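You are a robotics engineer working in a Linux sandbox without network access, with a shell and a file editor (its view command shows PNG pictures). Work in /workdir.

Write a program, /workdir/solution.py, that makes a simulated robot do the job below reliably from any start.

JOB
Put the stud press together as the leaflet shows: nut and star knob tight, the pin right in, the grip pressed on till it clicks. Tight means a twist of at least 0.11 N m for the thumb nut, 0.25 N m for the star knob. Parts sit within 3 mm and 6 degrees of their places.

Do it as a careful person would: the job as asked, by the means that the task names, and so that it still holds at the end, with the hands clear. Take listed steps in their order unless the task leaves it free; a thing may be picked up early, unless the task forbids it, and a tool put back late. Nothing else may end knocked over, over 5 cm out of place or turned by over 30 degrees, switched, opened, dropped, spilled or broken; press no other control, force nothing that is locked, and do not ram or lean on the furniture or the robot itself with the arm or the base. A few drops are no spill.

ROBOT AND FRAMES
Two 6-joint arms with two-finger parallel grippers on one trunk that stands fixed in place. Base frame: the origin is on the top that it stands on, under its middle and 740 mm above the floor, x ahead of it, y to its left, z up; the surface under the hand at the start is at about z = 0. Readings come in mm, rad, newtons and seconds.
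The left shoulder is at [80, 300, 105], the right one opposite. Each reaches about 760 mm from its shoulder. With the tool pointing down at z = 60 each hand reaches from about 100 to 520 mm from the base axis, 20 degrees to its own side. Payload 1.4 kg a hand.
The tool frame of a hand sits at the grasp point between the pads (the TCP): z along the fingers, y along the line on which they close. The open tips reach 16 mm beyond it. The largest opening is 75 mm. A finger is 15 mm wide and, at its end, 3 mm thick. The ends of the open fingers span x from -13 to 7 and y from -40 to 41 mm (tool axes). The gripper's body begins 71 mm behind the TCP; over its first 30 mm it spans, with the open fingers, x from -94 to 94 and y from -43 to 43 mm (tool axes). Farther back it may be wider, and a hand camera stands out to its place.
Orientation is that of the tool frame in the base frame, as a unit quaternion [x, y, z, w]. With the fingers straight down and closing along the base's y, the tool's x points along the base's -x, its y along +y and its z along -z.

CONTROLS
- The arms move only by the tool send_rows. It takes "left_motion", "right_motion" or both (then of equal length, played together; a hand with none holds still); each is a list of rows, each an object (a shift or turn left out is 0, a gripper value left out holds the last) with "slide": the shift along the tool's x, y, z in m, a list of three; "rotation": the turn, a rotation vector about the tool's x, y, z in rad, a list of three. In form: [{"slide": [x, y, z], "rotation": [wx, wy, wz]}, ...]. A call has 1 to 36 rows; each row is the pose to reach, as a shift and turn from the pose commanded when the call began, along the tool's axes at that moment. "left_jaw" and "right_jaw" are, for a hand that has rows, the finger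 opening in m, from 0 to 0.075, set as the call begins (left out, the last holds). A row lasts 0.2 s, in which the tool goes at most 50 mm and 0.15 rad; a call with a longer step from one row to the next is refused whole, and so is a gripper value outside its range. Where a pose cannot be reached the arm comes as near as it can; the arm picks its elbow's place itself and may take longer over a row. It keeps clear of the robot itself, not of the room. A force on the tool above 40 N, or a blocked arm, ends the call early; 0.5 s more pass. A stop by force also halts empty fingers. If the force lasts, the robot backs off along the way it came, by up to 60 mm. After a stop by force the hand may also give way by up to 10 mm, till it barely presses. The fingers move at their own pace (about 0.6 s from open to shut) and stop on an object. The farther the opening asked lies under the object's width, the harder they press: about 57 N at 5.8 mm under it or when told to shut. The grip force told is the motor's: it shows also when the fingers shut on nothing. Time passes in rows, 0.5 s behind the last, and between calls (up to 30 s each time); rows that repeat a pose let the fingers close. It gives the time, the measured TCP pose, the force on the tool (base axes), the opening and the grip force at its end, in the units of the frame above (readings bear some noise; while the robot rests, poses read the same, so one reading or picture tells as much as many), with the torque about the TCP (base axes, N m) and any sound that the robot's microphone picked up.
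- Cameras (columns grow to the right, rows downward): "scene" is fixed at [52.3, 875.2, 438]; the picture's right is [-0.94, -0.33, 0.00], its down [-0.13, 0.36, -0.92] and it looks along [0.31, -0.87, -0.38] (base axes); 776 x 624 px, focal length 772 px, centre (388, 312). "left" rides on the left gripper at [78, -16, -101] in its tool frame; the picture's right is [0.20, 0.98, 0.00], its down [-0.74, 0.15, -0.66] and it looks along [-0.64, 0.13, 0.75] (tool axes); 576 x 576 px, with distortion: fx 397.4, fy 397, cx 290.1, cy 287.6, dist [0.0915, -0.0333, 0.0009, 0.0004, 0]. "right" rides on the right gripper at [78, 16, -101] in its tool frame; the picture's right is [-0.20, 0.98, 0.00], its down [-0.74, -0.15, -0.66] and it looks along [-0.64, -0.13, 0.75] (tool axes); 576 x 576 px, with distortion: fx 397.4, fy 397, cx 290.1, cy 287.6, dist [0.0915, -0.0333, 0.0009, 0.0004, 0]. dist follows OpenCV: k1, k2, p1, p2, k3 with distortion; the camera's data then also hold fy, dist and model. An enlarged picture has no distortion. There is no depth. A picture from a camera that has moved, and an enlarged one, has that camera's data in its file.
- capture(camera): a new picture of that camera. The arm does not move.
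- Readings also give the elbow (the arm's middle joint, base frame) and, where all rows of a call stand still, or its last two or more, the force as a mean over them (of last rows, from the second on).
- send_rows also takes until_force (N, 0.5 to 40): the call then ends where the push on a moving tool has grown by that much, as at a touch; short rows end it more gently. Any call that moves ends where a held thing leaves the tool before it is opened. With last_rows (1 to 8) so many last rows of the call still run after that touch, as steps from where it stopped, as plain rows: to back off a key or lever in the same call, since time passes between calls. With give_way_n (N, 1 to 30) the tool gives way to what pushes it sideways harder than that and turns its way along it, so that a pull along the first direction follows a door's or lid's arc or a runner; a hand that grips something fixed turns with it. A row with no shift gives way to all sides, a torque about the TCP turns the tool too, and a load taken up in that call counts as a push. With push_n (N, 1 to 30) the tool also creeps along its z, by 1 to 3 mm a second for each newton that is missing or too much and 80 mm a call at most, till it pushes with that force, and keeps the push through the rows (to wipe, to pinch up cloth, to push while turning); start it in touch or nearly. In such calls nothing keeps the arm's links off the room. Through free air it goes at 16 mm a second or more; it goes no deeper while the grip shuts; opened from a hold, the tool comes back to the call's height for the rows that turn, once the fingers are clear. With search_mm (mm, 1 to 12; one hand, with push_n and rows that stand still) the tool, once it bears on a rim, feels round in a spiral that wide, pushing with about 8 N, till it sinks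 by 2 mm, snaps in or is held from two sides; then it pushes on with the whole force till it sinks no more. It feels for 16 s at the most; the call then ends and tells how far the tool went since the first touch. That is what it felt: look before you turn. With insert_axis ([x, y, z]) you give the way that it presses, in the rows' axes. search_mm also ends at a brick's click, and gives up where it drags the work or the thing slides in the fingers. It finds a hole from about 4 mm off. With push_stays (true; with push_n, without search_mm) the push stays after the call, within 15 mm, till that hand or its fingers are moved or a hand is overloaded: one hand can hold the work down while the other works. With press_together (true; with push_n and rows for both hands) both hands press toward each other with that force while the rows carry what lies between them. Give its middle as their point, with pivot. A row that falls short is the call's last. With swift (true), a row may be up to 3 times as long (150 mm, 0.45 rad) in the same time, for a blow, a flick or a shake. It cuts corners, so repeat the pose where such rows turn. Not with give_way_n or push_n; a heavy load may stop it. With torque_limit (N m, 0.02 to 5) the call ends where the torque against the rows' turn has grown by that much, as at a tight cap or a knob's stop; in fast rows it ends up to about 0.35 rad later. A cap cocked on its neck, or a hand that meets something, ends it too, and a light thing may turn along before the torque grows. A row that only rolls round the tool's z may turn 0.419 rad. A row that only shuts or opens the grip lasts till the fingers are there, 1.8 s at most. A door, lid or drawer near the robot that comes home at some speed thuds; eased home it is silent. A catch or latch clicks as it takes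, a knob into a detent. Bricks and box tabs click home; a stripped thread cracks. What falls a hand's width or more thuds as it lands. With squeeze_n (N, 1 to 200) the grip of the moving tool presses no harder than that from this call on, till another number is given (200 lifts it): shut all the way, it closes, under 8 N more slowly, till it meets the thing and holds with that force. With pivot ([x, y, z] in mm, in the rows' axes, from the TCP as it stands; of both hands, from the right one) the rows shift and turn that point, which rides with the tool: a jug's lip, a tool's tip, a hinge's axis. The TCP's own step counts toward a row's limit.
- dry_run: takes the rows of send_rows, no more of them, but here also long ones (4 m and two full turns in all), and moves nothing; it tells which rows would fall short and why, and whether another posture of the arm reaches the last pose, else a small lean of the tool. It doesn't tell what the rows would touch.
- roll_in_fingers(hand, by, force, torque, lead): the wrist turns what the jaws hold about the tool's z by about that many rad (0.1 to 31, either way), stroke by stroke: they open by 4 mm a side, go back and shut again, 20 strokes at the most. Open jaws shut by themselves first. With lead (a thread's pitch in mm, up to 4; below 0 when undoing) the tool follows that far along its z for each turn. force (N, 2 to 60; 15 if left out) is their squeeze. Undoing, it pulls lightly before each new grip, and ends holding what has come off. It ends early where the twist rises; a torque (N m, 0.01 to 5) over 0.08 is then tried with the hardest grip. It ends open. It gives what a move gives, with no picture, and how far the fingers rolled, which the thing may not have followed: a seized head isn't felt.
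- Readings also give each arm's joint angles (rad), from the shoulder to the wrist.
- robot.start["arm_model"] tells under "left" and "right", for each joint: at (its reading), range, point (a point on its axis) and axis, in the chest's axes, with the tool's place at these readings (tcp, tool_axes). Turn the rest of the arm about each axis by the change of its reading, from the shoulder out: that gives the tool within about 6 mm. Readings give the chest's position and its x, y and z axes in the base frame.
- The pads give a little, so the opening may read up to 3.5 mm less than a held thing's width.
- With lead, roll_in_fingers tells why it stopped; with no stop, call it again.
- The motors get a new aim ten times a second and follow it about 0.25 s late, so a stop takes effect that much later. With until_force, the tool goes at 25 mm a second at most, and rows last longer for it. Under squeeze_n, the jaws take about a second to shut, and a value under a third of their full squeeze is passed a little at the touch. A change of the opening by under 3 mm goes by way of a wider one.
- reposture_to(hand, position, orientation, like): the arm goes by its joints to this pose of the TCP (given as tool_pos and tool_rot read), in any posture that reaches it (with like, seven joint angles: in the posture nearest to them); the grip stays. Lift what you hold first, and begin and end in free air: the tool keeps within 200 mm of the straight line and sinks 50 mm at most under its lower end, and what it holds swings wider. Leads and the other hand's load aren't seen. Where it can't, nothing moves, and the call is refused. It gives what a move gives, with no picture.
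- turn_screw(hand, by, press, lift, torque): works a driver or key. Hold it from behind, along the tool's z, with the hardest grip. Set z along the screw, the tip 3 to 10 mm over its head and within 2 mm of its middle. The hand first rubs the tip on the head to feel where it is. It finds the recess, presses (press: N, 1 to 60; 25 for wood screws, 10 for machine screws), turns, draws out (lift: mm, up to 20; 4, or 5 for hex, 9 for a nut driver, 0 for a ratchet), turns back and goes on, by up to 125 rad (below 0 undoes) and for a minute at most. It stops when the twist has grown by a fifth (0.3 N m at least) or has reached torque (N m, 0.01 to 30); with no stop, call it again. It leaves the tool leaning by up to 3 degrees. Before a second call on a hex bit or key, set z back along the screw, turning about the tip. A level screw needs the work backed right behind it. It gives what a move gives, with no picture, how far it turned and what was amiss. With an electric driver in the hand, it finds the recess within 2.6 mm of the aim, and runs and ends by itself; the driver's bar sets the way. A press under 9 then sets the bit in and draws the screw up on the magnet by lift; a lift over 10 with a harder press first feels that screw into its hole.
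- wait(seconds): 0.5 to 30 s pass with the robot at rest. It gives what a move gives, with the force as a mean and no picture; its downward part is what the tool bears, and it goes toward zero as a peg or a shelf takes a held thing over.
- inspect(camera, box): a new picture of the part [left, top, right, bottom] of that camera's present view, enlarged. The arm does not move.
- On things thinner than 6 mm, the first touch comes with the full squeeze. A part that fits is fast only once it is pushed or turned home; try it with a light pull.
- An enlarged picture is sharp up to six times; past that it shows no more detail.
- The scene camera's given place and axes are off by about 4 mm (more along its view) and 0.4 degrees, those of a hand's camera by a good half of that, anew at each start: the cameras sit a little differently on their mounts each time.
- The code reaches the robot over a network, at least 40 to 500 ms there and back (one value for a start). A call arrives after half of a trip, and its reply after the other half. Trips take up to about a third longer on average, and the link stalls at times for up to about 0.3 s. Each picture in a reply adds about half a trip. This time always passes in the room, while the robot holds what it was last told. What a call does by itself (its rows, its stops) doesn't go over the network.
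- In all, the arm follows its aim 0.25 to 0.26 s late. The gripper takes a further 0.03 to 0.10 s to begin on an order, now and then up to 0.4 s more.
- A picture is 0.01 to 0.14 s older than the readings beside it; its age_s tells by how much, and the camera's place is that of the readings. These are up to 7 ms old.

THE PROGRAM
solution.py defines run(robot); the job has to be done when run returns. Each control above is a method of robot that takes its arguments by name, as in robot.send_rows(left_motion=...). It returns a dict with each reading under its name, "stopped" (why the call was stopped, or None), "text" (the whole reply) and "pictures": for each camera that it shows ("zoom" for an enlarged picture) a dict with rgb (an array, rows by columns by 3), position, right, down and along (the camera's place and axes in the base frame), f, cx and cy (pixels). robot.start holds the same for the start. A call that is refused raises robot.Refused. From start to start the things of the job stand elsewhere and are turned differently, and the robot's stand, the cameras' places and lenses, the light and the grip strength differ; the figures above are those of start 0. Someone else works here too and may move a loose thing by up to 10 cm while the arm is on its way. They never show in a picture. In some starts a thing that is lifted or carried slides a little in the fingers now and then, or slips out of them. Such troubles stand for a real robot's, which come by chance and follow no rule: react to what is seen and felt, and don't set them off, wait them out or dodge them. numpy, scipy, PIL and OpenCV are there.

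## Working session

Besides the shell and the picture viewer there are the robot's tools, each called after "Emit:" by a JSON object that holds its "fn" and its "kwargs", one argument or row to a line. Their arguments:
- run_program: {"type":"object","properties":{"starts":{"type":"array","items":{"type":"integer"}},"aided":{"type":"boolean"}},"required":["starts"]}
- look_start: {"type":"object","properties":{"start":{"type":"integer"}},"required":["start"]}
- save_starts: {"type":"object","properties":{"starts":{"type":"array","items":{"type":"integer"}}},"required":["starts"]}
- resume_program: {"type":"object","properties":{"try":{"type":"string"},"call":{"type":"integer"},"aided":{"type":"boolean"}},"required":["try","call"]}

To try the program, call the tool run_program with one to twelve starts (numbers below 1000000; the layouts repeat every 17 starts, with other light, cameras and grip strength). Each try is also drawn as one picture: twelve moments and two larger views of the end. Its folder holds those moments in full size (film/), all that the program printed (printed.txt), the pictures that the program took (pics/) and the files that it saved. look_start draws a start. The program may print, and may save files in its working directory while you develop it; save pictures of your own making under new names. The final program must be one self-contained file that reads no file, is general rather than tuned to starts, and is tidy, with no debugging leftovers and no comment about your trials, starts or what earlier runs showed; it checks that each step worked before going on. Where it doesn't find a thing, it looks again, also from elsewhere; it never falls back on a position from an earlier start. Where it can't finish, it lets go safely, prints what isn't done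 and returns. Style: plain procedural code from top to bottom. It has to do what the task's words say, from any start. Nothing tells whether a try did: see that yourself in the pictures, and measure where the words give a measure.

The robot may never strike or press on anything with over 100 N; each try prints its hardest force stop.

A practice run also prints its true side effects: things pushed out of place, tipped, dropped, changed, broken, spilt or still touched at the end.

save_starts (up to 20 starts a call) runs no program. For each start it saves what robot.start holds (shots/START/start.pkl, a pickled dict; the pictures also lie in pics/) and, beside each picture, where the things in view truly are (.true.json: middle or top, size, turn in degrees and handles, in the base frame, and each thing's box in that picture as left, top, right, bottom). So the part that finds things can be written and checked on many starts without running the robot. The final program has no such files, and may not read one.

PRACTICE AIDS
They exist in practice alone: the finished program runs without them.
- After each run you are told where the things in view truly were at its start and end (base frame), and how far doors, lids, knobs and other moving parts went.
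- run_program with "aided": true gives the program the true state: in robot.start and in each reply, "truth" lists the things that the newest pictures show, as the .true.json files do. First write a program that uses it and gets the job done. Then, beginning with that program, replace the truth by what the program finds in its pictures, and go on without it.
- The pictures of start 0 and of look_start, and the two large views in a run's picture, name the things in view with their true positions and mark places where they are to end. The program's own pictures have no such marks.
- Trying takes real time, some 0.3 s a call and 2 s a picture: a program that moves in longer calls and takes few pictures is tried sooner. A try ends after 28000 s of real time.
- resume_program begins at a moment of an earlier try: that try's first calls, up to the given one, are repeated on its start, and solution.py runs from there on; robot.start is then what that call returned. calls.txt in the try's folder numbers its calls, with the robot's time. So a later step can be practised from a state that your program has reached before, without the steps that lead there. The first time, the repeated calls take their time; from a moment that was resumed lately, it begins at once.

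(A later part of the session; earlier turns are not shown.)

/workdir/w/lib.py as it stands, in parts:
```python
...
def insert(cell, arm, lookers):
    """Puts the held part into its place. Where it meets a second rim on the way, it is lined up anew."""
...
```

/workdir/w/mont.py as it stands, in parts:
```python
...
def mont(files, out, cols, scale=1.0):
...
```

```bash
cd /workdir && X='anchor' W=150 w/L 016_start26 'SNAP before grip' 'XXXX' | head -110
```

```text
[1753] SNAP before grip call 899 t 2396.90 cpu 211.95
[1763] close grip 2 match 0.68 [0.88 0.61 0.4 0.01 -0. -0.36] [271.22 -210.18 23.26]
[1765] plan grip 1.78 pick_up right 0
[1768] settle [-0.49 -0.26 0.16] [0.1 0.28 -0.17]
[1769] hover grip right match 0.76 204.84 [-0.43 -0.7 0. -0. 0. 0.14]
[1770] settle [0.19 1.27 -0.29] [0.23 0.27 0.37]
[1771] settle [1.54 0.06 1.01] [-0.03 -0.26 0.04]
[1771] settle [0.35 -0.47 -0.03] [0.06 -0.16 -0.09]
[1773] shut 20.80 of 21.40 51.60 [1.08 0.37 0.63 0.18 -0.24 0.3]
[1777] settle [-0.05 -0.68 1.31] [-0.16 -0.25 0.14]
[1778] grasp grip 1 match 0.73 [-1.43 0.14 1.4 -0.02 -0.69 0.03] gap 20.80
[1778] plan grip 0.16 None right 0
[1779] SNAP held grip call 918 t 2446.10 cpu 216.50
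[1785] settle [1.02 3.93 2.94] [0.31 0.02 0.16]
[1786] settle [0.02 -0.65 0.6] [-0.04 -0.33 0.16]
[1795] grasp grip 2 match 0.77 [0.95 0.39 -1.67 0. 1.06 -0.07] gap 20.70
[1796] SNAP hover grip call 927 t 2466.30 cpu 217.22
[1802] lever 0.40 [0. 0. 0. 0. 0. -0.18]
[1802] grasp grip 2 match 0.78 [1.36 0.08 -0.21 -0.34 -1.64 0.56] gap 20.70
[1802] line [-0.02 -2.75 -3.68 0.45 0.04 1.26]
[1808] lever 0.39 [0. 0. 0. 0. 0. -3.93]
[1808] grasp grip 2 match 0.71 [0.18 -0.03 0.71 -0.25 0.03 0.4] gap 20.70
[1808] line [-11.26 0.48 1.02 -0.22 0.25 -3.43]
[1813] lever 0.36 [0. 0. 0. 0. 0. -0.09]
[1813] grasp grip 2 match 0.77 [0.06 -0.02 -0. 0.23 0.93 -0.39] gap 20.70
[1813] line [0.38 -0.4 0.83 -0.41 -0.12 -1.22]
[1819] lever 0.39 [0. 0. 0. 0. -0. 0.03]
[1819] grasp grip 2 match 0.73 [0.91 0.01 1.13 0. -1.64 -0.03] gap 20.70
[1819] line [0.37 -1.7 1.57 1.31 0.01 0.99]
[1825] lever 0.37 [0. 0. 0. 0. -0. 0.05]
[1825] grasp grip 2 match 0.66 [0.37 -0.08 -0.06 0.02 0.88 -0.01] gap 20.70
[1825] line [-0.05 -0.51 -0.86 -0.76 -0.03 -0.39]
[1830] lever 0.36 [0. 0. 0. -0. 0. -0.04]
[1830] grasp grip 2 match 0.67 [-0.12 0.1 0.22 -0.28 -0.75 0.47] gap 20.70
[1830] line [0.15 0.28 -0.82 0.19 0.1 0.59]
[1833] feed 0 39.58 [-1.05 -39.24 5.45 -0.6 -0.04 -0.54] [0.58 -1.83 0.88]
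[1844] feed 0 38.49 [0.92 -38.52 3.72 -1.24 -0.27 -0.86] [0.83 -1.48 0.5]
[1854] feed 1.50 38.24 [-0.14 -38.32 2.66 -1.26 -0.48 -1.08] [-1.23 -3.03 -0.79]
[1863] feed 3 37.54 [3.63 -37.66 4.49 -0.98 -0.73 -1.06] [0.69 -3.82 0.73]
[1866] feed 6 36.71 [3.53 -36.73 5.14 -0.85 -0.93 -1.23] [0.27 -7.65 1.63]
[1869] feed 9 36.34 [3.44 -36.28 5.62 -0.7 -0.96 -1.1] [0.41 -10.63 1.87]
[1872] feed 13 35.33 [4.36 -35.25 6.23 -0.45 -1.08 -1.32] [-0.59 -14.89 2.14]
[1876] feed 18 34.66 [6.02 -34.61 6.9 -0.29 -1.41 -1.26] [0.39 -18.54 2.75]
[1879] feed 24 33.39 [7.87 -33.24 8.66 0.19 -1.6 -1.42] [-0.02 -23.46 2.58]
[1882] feed 30 31.72 [9.97 -31.56 9.85 0.61 -1.95 -1.8] [-0.71 -31.67 5.05]
[1896] lever 0.60 [0. 0. 0. -0. -0. 3.09]
[1896] grasp grip 2 match 0.75 [-2.12 -0.08 -2.28 0.18 3.39 -0.3] gap 20.70
[1896] line [5.96 5.91 -0.19 -1.97 0.18 1.79]
[1906] lever 0.72 [0. 0. 0. -0. -0. 2.97]
[1906] grasp grip 2 match 0.76 [-0.79 -0.05 0.07 0.06 -0.63 -0.1] gap 20.70
[1906] line [3.2 6.05 -0.93 1.56 0.85 4.48]
[1918] lever 0.71 [0. 0. 0. -0. -0. 2.08]
[1918] grasp grip 2 match 0.76 [-0.45 -0.04 0.64 0.05 -1.33 -0.05] gap 20.70
[1918] line [2.64 6.18 -0.33 2.28 1.03 3.52]
[1931] lever 0.72 [0. 0. 0. -0. -0. 1.95]
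[1931] grasp grip 2 match 0.77 [-0.16 -0.01 -0.46 0.02 0.71 0.] gap 20.70
[1931] line [2.56 6.52 -0.22 0.2 0.41 2.55]
[1943] lever 0.71 [0. 0. 0. -0. -0. 1.62]
[1943] grasp grip 2 match 0.75 [-0.82 -0.04 0.05 0.05 -0.89 -0.05] gap 20.70
[1944] line [2.09 6.64 0.31 1.78 0.79 2.59]
[1955] lever 0.72 [0. 0. 0. 0. -0. 0.29]
[1955] grasp grip 2 match 0.74 [-0.47 -0. -0.65 0.01 0.61 0.] gap 20.70
[1955] line [1.56 6.94 0.39 0.9 0.1 0.81]
[1955] TROUBLE something is in the right hand's way
[1968] SNAP before grip call 976 t 2572.80 cpu 224.98
[1969] plan grip 0.88 None right 0
[1972] SNAP held grip call 977 t 2575.40 cpu 226.13
[1988] settle [1.05 1.49 0.94] [-0.07 0.2 0.36]
[1989] settle [0.06 -0.63 0.31] [0.07 0.15 -0.13]
[2010] grasp grip 2 match 0.78 [1.56 -0.06 0.95 0.06 -0.14 -0.1] gap 20.70
[2013] SNAP hover grip call 989 t 2605.70 cpu 228.11
[2019] lever 0.63 [0. 0. 0. 0. 0. -1.05]
[2019] grasp grip 2 match 0.75 [0.85 0.07 0.08 0.03 0.08 -0.07] gap 20.70
[2020] line [-2.61 -1.39 -0.25 -0.4 -0.15 -1.32]
[2026] lever 0.66 [0. 0. 0. 0. 0. -0.06]
[2026] grasp grip 2 match 0.77 [0.22 0.08 -0.13 -0.17 -0.24 0.26] gap 20.70
[2026] line [-0.53 0.13 -0.08 0.17 -0.12 0.07]
[2031] feed 0 38.40 [3.94 -37.83 5.26 -0.09 0.1 -0.14] [0.99 -0.71 0.29]
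[2034] feed 0 30.94 [4.07 -30.38 4.24 -0.05 0.09 -0.14] [1.47 -1.06 0.63]
[2037] feed 0 23.01 [2.69 -22.63 3.22 -0.01 0.07 -0.14] [1.6 -1.1 1.01]
[2040] feed 0 15.86 [1.33 -15.7 1.85 -0.03 -0.02 -0.18] [1.51 -1.35 0.95]
[2043] feed 0 8.43 [0.72 -8.35 0.94 0.08 0.05 -0.14] [1.21 -0.92 0.46]
[2046] feed 0 1.88 [0.23 -1.84 0.29 -0.06 0.02 -0.12] [0.15 -1. 0.5]
[2048] feed 0 1.49 [0.84 -1.4 0.14 -0.52 -0.02 -0.61] [0.7 -2.43 0.49]
[2063] feed 0 1.03 [0.49 -0.99 0.05 -0.6 -0.54 -0.66] [-1.13 -1.42 -1.37]
[2079] feed 1.50 0.23 [-0.13 -0.21 0.23 -0.25 -0.31 -0.7] [-0.59 -2.46 -1.02]
[2094] SOUND 1005 heard: snap
[2094] feed 3 -0.81 [0.93 1.06 1.02 -0.44 -0.31 -0.4] [1.24 -4.02 2.09]
[2117] lever 0.51 [0. 0. 0. 0. 0. -1.54]
[2117] pressed 0.77 [0.04 6.17 1.25] True
[2122] settle [0.11 2.2 -1.4] [-0.19 0.29 0.17]
[2123] settle [0.39 0.44 0.8] [-0.32 0.12 0.03]
[2129] push [1.48 -4.06 0.88] [-0.1 -6.97 1.59]
[2132] push [1.4 -3.37 1.29] [0.91 -13.09 3.41]
[2145] lever 0.48 [0. 0. 0. 0. -0. 0.32]
[2145] pressed 0.76 [-0.35 3.49 2.24] True
[2148] settle [0.84 1.6 -0.28] [0. 0.04 0.43]
[2149] settle [1.92 0.1 -0.23] [0.04 -0.06 0.08]
[2150] settle [0.22 -0.4 -1.35] [0.02 -0.04 -0.12]
[2151] settle [-0.59 -0.31 -0.82] [0.08 0.15 0.03]
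[2157] push [0.74 -2.21 3.04] [1.35 -11.77 2.7]
[2160] push [-0.36 -0.53 5.77] [2.14 -18.72 3.53]
[2172] lever 0.44 [0. 0. 0. -0. -0. 1.11]
[2172] pressed 0.82 [0.29 2.41 0.4] True
[2176] settle [0.76 1.89 -0.17] [-0.1 0.16 0.37]
[2177] settle [0.12 0.45 0.04] [-0.07 0.2 -0.]
[2183] push [0.31 -0.22 2.23] [1.2 -16.79 3.56]
[2188] push [-1.29 1.91 4.17] [2.77 -30.02 6.67]
[2204] lever 0.33 [0. 0. 0. 0. 0. -3.87]
[2204] pressed 0.67 [-0.88 5.54 4.18] True
```

```bash
cd /workdir && X='anchor\|settle' W=170 w/L 016_start22 'SNAP before ram' 'STOP right None' | head -90
```

```text
[1191] SNAP before ram call 575 t 1427.90 cpu 138.92
[1199] close ram 2 match 0.72 [1.2 0.11 0.22 -0. -0.01 0.21] [352.11 230.05 4.3]
[1200] plan ram 1.64 pick_up right 0
[1205] hover ram right match 0.76 220.48 [-1.97 -2.71 -0.02 0. 0. -0.11]
[1208] shut 22.10 of 22.80 57.80 [-0.38 0.38 0.53 0.05 0.03 0.08]
[1213] grasp ram 1 match 0.79 [3.6 -0.41 -0.97 0.11 3.99 -0.11] gap 22.10
[1213] plan ram 0.32 None right 0
[1213] SNAP held ram call 594 t 1472.40 cpu 141.09
[1217] SOUND 595 heard: thud
[1217] STOP right stopped in row 27 (right hand): the held thing left the tool; the commanded pose is now the measured one [-0.07 1. 1.76] 
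[1217] TROUBLE the ram slipped out of the fingers
[1220] SNAP before ram call 600 t 1488.00 cpu 141.34
[1323] hunt ram (0.55, 619, 526, 9, 0.1) (0.54, 230, -371, 8, 0.1) (0.53, 590, 529, 6, 0.1)
[1332] hunt ram (0.56, 337, -210, 25, 0.1) (0.49, 341, -230, 31, 0.1) (0.48, 336, -205, 32, 0.1)
[1339] hunt ram (0.55, 620, 526, 9, 0.1) (0.54, 230, -371, 8, 0.1) (0.53, 590, 529, 6, 0.1)
[1356] close ram 2 match 0.33 [-107.98 -9.22 6.9 13.79 -178.61 15.64] [574.02 522.42 12.78]
[1458] hunt ram (0.56, 230, -371, 8, 0.1) (0.55, 603, 527, 8, 0.1) (0.54, 590, 529, 6, 0.1)
[1468] hunt ram (0.56, 337, -210, 24, 0.1) (0.48, 340, -229, 31, 0.1) (0.47, 339, -216, 32, 0.1)
[1474] hunt ram (0.56, 230, -371, 8, 0.1) (0.55, 601, 526, 8, 0.1) (0.54, 590, 529, 6, 0.1)
[1488] close ram 2 match 0.58 [11.76 107.81 6.74 -177.56 24.01 15.64] [234.65 -325.27 12.33]
[1488] plan ram 5.53 pick_up right 0
[1493] hover ram right match 0.31 242.01 [-0.29 -0.14 -0. 0. -0. 2.14]
[1495] shut 10.90 of 22.80 58.30 [-0.36 0.31 2.2 0.1 -0.03 0.01]
[1497] TROUBLE the fingers missed the ram
[1498] SNAP before ram call 778 t 1918.70 cpu 217.44
[1503] close ram 2 match 0.48 [-14.69 -107.98 -5.16 177.51 -24.53 -15.65] [219.96 -433.25 7.17]
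[1504] plan ram 2.30 pick_up right 0
[1510] hover ram right match 0.47 240.50 [2.66 -0.6 -0. -0. 0. 1.74]
[1513] shut 21.80 of 22.80 57.90 [1.15 -0.24 0.11 -0.08 -0.48 -0.28]
[1516] grasp ram 1 match 0.42 [-2.17 0.35 2.42 -0.03 -1.05 0.04] gap 21.80
[1516] plan ram 0.39 None right 0
[1516] SNAP held ram call 796 t 1955.00 cpu 219.30
[1531] grasp ram 2 match 0.64 [1.19 0.4 -1.89 -0.13 1.06 0.23] gap 21.80
[1531] SNAP hover ram call 806 t 1975.50 cpu 221.37
[1534] grasp ram 2 match 0.75 [0.03 0.58 1.55 -0.01 -0.08 0.02] gap 21.80
[1534] line [0.36 -1.19 1.28 -0.04 -0.09 -0.15]
[1537] grasp ram 2 match 0.72 [0.84 -0.43 -0.2 0.02 0.08 -0.01] gap 21.80
[1537] line [0.7 0.93 -0.04 -0.02 -0.08 -0.16]
[1540] grasp ram 2 match 0.75 [-0.3 0.29 0.13 -0.02 -0.09 0.03] gap 21.80
[1541] line [0.55 -1.36 -0.14 -0.19 -0.17 0.11]
[1544] grasp ram 2 match 0.74 [2.05 -0.27 1.53 0.15 0.08 -0.26] gap 21.80
[1544] line [-0.1 0.03 2.67 0.05 0.2 0.09]
[1547] grasp ram 2 match 0.73 [-0.69 -0.73 -0.96 0.01 0.04 0.04] gap 21.80
[1547] line [-1.07 1.1 -1.16 -0.1 0.1 0.1]
[1550] grasp ram 2 match 0.72 [1.25 0.08 0.54 0.01 -0.03 -0.01] gap 21.80
[1550] line [0.57 0.51 0.57 0.15 0.05 -0.02]
[1552] feed 0 94.47 [0.64 0.53 94.47 0.26 0.04 0.16] [0.42 0.18 -0.78]
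[1553] feed 0 86.94 [0.58 0.26 86.94 0.15 0.08 0.34] [0.88 0.09 0.08]
[1555] feed 0 79.60 [1.2 1.19 79.6 0.25 -0.03 0.31] [1.12 0.23 0.71]
[1556] feed 0 71.87 [0.57 0.81 71.87 0.18 0.04 0.39] [1.15 0.46 0.01]
[1557] feed 0 63.49 [-0.17 0.29 63.49 0.06 -0.13 0.16] [1.47 0.05 -0.13]
[1559] feed 0 62.42 [0.79 0.96 62.42 0.5 -0.9 0.01] [0.36 -1.38 2.6]
[1564] feed 0 57.95 [-0.25 -0.56 57.95 -0.49 -0.18 -0.13] [-0.11 0.18 -0.81]
[1565] feed 0 49.55 [-0.15 0.32 49.55 -0.38 -0.01 -0.02] [1.67 0.09 0.85]
[1567] feed 0 40.74 [-0.15 0.38 40.74 -0.31 -0.09 -0.02] [1.34 -0.02 0.04]
[1568] feed 0 32.43 [-0. 0.4 32.43 -0.31 -0.08 -0.01] [1.11 0.11 0.16]
[1570] feed 0 23.54 [-0.05 0.25 23.54 -0.2 -0.2 0.04] [0.46 0.09 -0.42]
[1571] feed 0 15.73 [0.12 0.22 15.73 -0.2 -0.2 0.01] [1.09 0.09 0.17]
[1572] feed 0 7.12 [0.17 -0.03 7.12 -0.24 -0.16 -0.08] [0.88 -0.04 -0.22]
[1574] feed 0 -0.67 [0.56 0.23 -0.67 -0.14 -0.27 -0.13] [0.54 -0.38 -0.2]
[1579] seated ram match 0.80 [0. 1.79 0.18] [-1.7 0.56 0.01 0.05 -0.2 9.57]
[1579] SNAP before lever call 844 t 2034.00 cpu 223.75
[1588] close pin 2 match 0.90 [-0.31 -0.16 0.34 0.01 0.01 -2.43] [428.99 63.95 0.31]
[1594] reserve [inf, 1.8, 2.8, 5.5, 3.6, 4.1, inf, 5.8, 3.6]
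[1610] close lever 2 match 0.67 [-0.05 0.36 -0.03 -0.06 -0.03 -0.19] [333.53 -159.61 16.34]
[1610] plan lever 7.95 pick_up left 0
[1623] hover lever left match 0.80 275.32 [-0.26 0.54 -0.01 0.01 0. 0.06]
[1627] shut 17.60 of 17.19 58.00 [-0.31 0.06 -0.39 0.41 0.19 -0.18]
[1631] grasp lever 1 match 0.82 [-0.09 0.09 0.72 0.01 0.07 0.01] gap 17.60
[1632] plan lever 5.87 hand_over left 0
[1638] grasp lever 1 match 0.92 [-0.08 0.11 -2.1 0.01 2.43 0.02] gap 17.30
[1652] STOP right None [-1.1 0. -0.5] lder); short by 11.0 mm and 0.017 rad)
```

```bash
cd /workdir/runs/016_start22 && ls *ram*.jpg | head -20; cd ../016_start26; ls *.jpg | tail -42 | tr '\n' ' '; grep -n -A1 "again lever\|pressed" log.txt | head -30; cat ../../w/mont.py
```

```text
067_close_ram.jpg
068_hover_ram.jpg
069_grasp_ram.jpg
070_close_ram.jpg
071_close_ram.jpg
072_hover_ram.jpg
073_close_ram.jpg
074_hover_ram.jpg
075_grasp_ram.jpg
076_grasp_ram.jpg
077_grasp_ram.jpg
078_grasp_ram.jpg
079_grasp_ram.jpg
080_grasp_ram.jpg
081_grasp_ram.jpg
082_grasp_ram.jpg
083_seated_ram.jpg
091_grasp_lever.jpg 092_grasp_lever.jpg 093_grasp_lever.jpg 094_grasp_pin.jpg 095_grasp_pin.jpg 096_grasp_pin.jpg 097_seated_pin.jpg 098_seated_pin.jpg 099_seated_lever.jpg 100_close_grip.jpg 101_hover_grip.jpg 102_grasp_grip.jpg 103_grasp_grip.jpg 104_grasp_grip.jpg 105_grasp_grip.jpg 106_grasp_grip.jpg 107_grasp_grip.jpg 108_grasp_grip.jpg 109_grasp_grip.jpg 110_grasp_grip.jpg 111_grasp_grip.jpg 112_grasp_grip.jpg 113_grasp_grip.jpg 114_grasp_grip.jpg 115_grasp_grip.jpg 116_grasp_grip.jpg 117_grasp_grip.jpg 118_grasp_grip.jpg 119_seated_grip.jpg 120_seated_grip.jpg 121_seated_grip.jpg 122_seated_grip.jpg 123_seated_grip.jpg 124_close_grip.jpg 125_hover_grip.jpg 126_grasp_grip.jpg 127_grasp_grip.jpg 128_grasp_grip.jpg 129_grasp_grip.jpg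 130_seated_grip.jpg 131_seated_grip.jpg 132_seated_pin.jpg 601:[1716]   pressed 0.87 [2.71 0.68 0.46] False
602-[1716]       pic 97
--
611:[1742]   pressed 0.90 [0.08 1.28 0.21] False
612-[1742]       pic 98
--
616:[1752]   again lever 0.78 [ 0.63  0.27  1.09  4.14 -0.44  0.02]
617-[1752]       pic 99
--
756:[2117]   pressed 0.77 [0.04 6.17 1.25] True
757-[2117]       pic 119
--
765:[2145]   pressed 0.76 [-0.35  3.49  2.24] True
766-[2145]       pic 120
--
776:[2172]   pressed 0.82 [0.29 2.41 0.4 ] True
777-[2172]       pic 121
--
785:[2204]   pressed 0.67 [-0.88  5.54  4.18] True
786-[2204]       pic 122
--
795:[2236]   pressed 0.79 [-0.51  7.1   3.  ] True
796-[2236]       pic 123
--
850:[2432]   pressed 0.57 [0.58 3.02 1.02] True
851-[2432]       pic 130
--
861:[2466]   pressed 0.82 [0.45 0.84 0.63] True
862-[2466]       pic 131
--
import sys, cv2, numpy as np
def mont(files, out, cols, scale=1.0):
    ims=[cv2.imread(f) if isinstance(f,str) else f for f in files]
    ims=[cv2.resize(i,None,fx=scale,fy=scale,interpolation=cv2.INTER_AREA) for i in ims]
    h=max(i.shape[0] for i in ims); w=max(i.shape[1] for i in ims)
    rows=(len(ims)+cols-1)//cols
    M=np.zeros((rows*h,cols*w,3),np.uint8)
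    for k,i in enumerate(ims):
        M[(k//cols)*h:(k//cols)*h+i.shape[0],(k%cols)*w:(k%cols)*w+i.shape[1]]=i
        if isinstance(files[k],str):
            cv2.putText(M,files[k][-28:],((k%cols)*w+3,(k//cols)*h+12),0,0.42,(0,255,255),1)
    cv2.imwrite(out,M)
if __name__=='__main__':
    mont(sys.argv[4:],sys.argv[1],int(sys.argv[2]),float(sys.argv[3]))
```

```bash
cd /workdir/runs/016_start26; python3 - <<'E'
import sys; sys.path.insert(0,'/workdir/w')
from mont import *
ims=[]
for f in ('099_seated_lever.jpg','104_grasp_grip.jpg','109_grasp_grip.jpg','119_seated_grip.jpg','122_seated_grip.jpg'):
    i=cv2.imread(f); ims+=[i[:,k:k+576] for k in range(0,i.shape[1],576)]
mont(ims,'/workdir/w/m.png',4,0.8)
E
```

```text
(no output)
```

View /workdir/w/m.png

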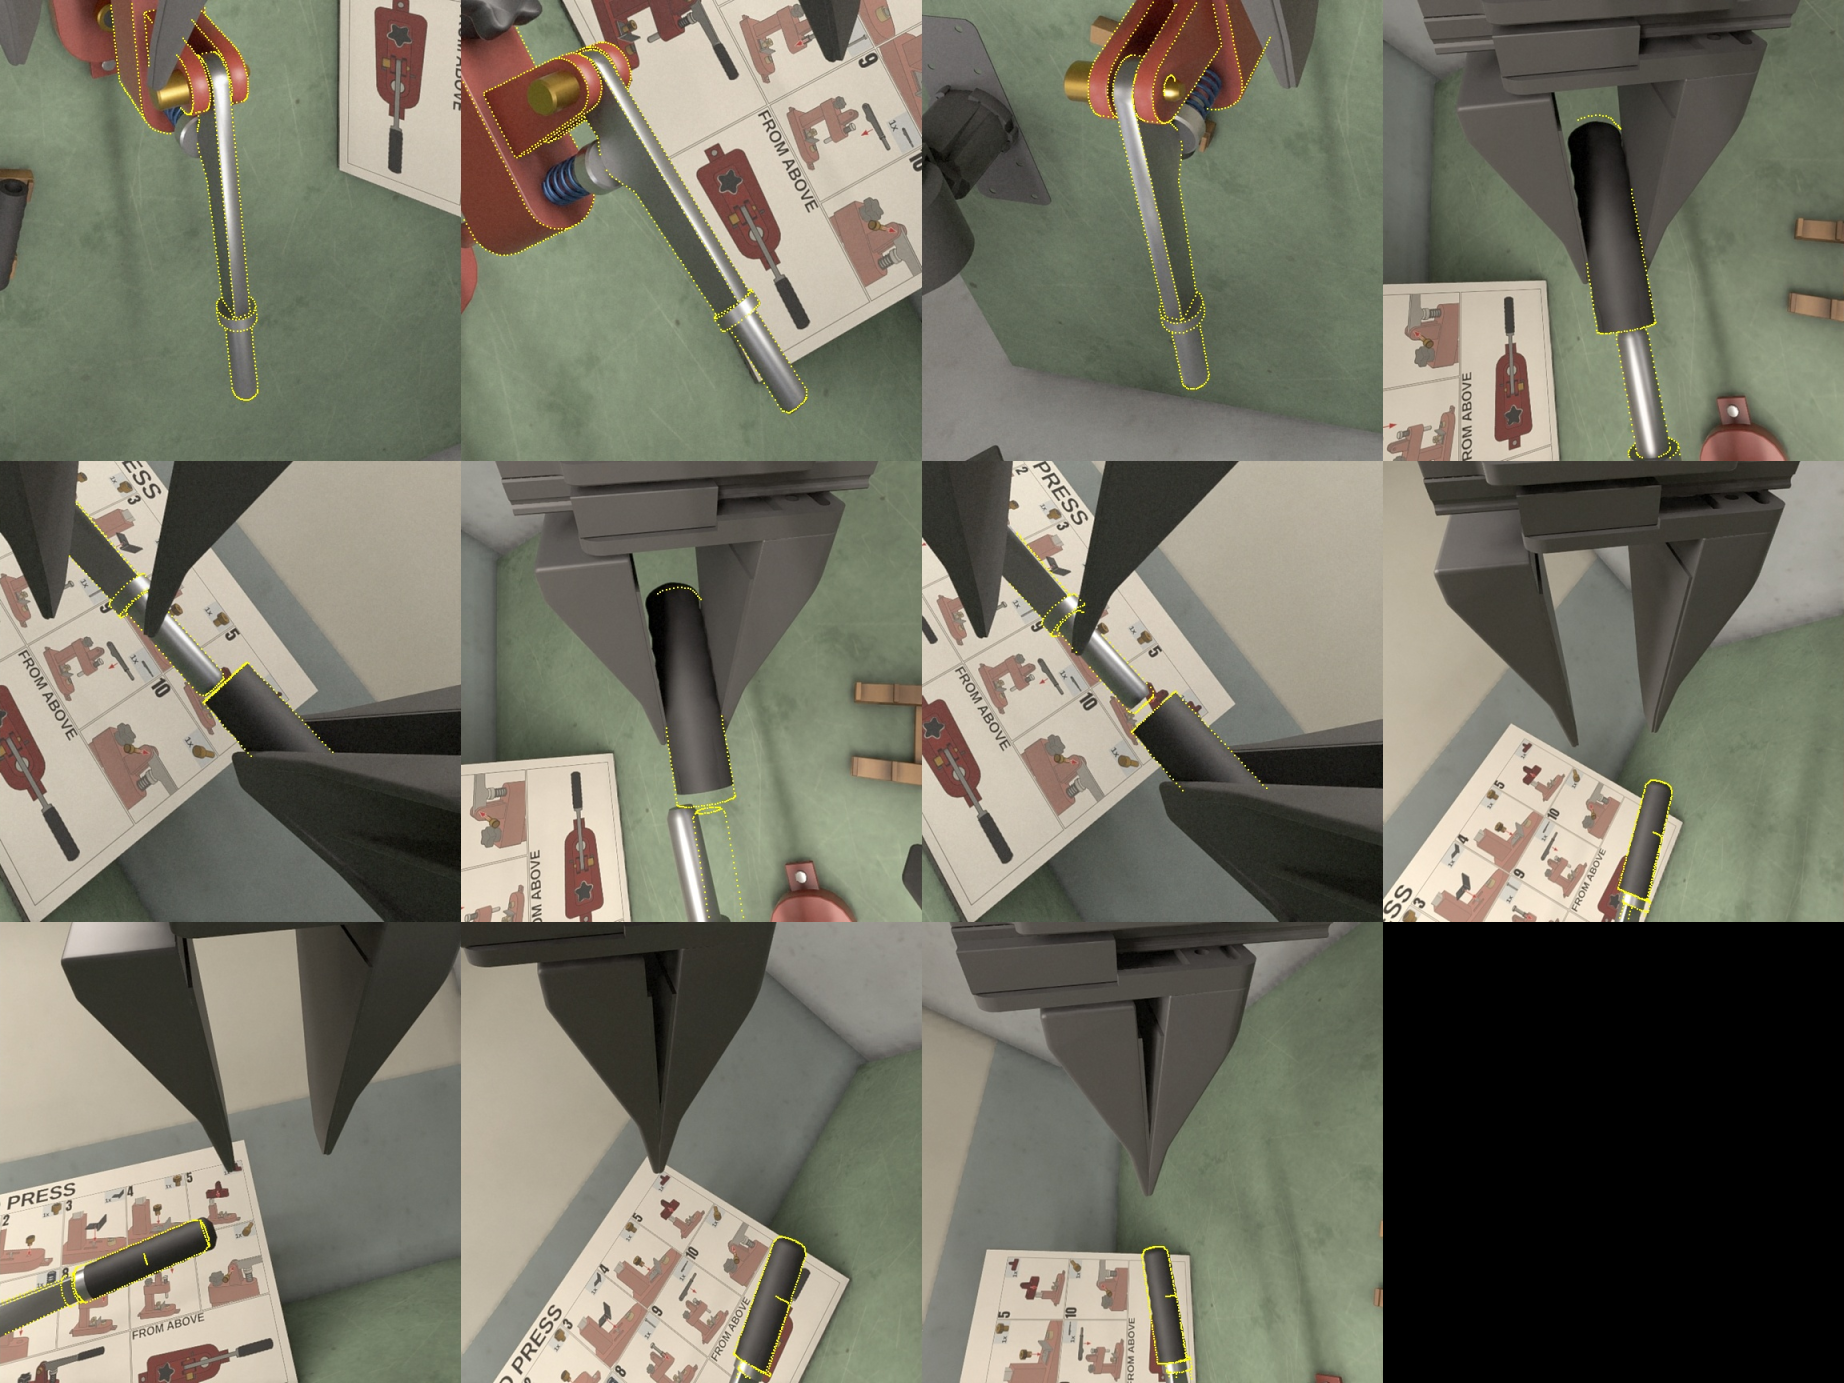

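```bash
cd /workdir/runs/016_start22; cat > /workdir/w/M <<'E'
#!/usr/bin/env python3
# M run cols scale n...
import sys,glob; sys.path.insert(0,'/workdir/w')
from mont import *
ims=[]
for n in sys.argv[4:]:
    f=glob.glob(f'/workdir/runs/{sys.argv[1]}/{int(n):03d}_*.jpg')[0]
    i=cv2.imread(f)
    for k in range(0,i.shape[1],576):
        j=i[:,k:k+576].copy(); cv2.putText(j,f.split('/')[-1][:-4],(4,22),0,.8,(255,255,0),2); ims.append(j)
mont(ims,'/workdir/w/m.png',int(sys.argv[2]),float(sys.argv[3]))
E
chmod +x /workdir/w/M; /workdir/w/M 016_start22 4 0.7 69 70 71 73 74 75 76; grep -n "anchor\| lever 0" ../016_start26/log.txt | sed -n '/1802/,/1819/p' | cut -c1-100
```

```text
639:[1802]    lever 0.40 [ 0.    0.    0.    0.    0.   -0.18]
640:[1802]    anchor right 0.84 138.17 [-0.06 -1.38  0.32]
641:[1802]    anchor left 0.74 219.69 [ 0.31 -1.27 -0.97]
645:[1808]    lever 0.39 [ 0.    0.    0.    0.    0.   -3.93]
646:[1808]    anchor right 0.35 102.92 [ 0.2   1.73 -0.45]
647:[1808]    anchor left 0.53 222.26 [ 0.44 -1.46 -0.29]
651:[1813]    lever 0.36 [ 0.    0.    0.    0.    0.   -0.09]
652:[1813]    anchor right 0.28 112.77 [-0.11 -0.83  0.24]
653:[1813]    anchor left 0.51 218.98 [ 0.42 -1.38 -0.17]
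657:[1819]    lever 0.39 [ 0.    0.    0.    0.   -0.    0.03]
```

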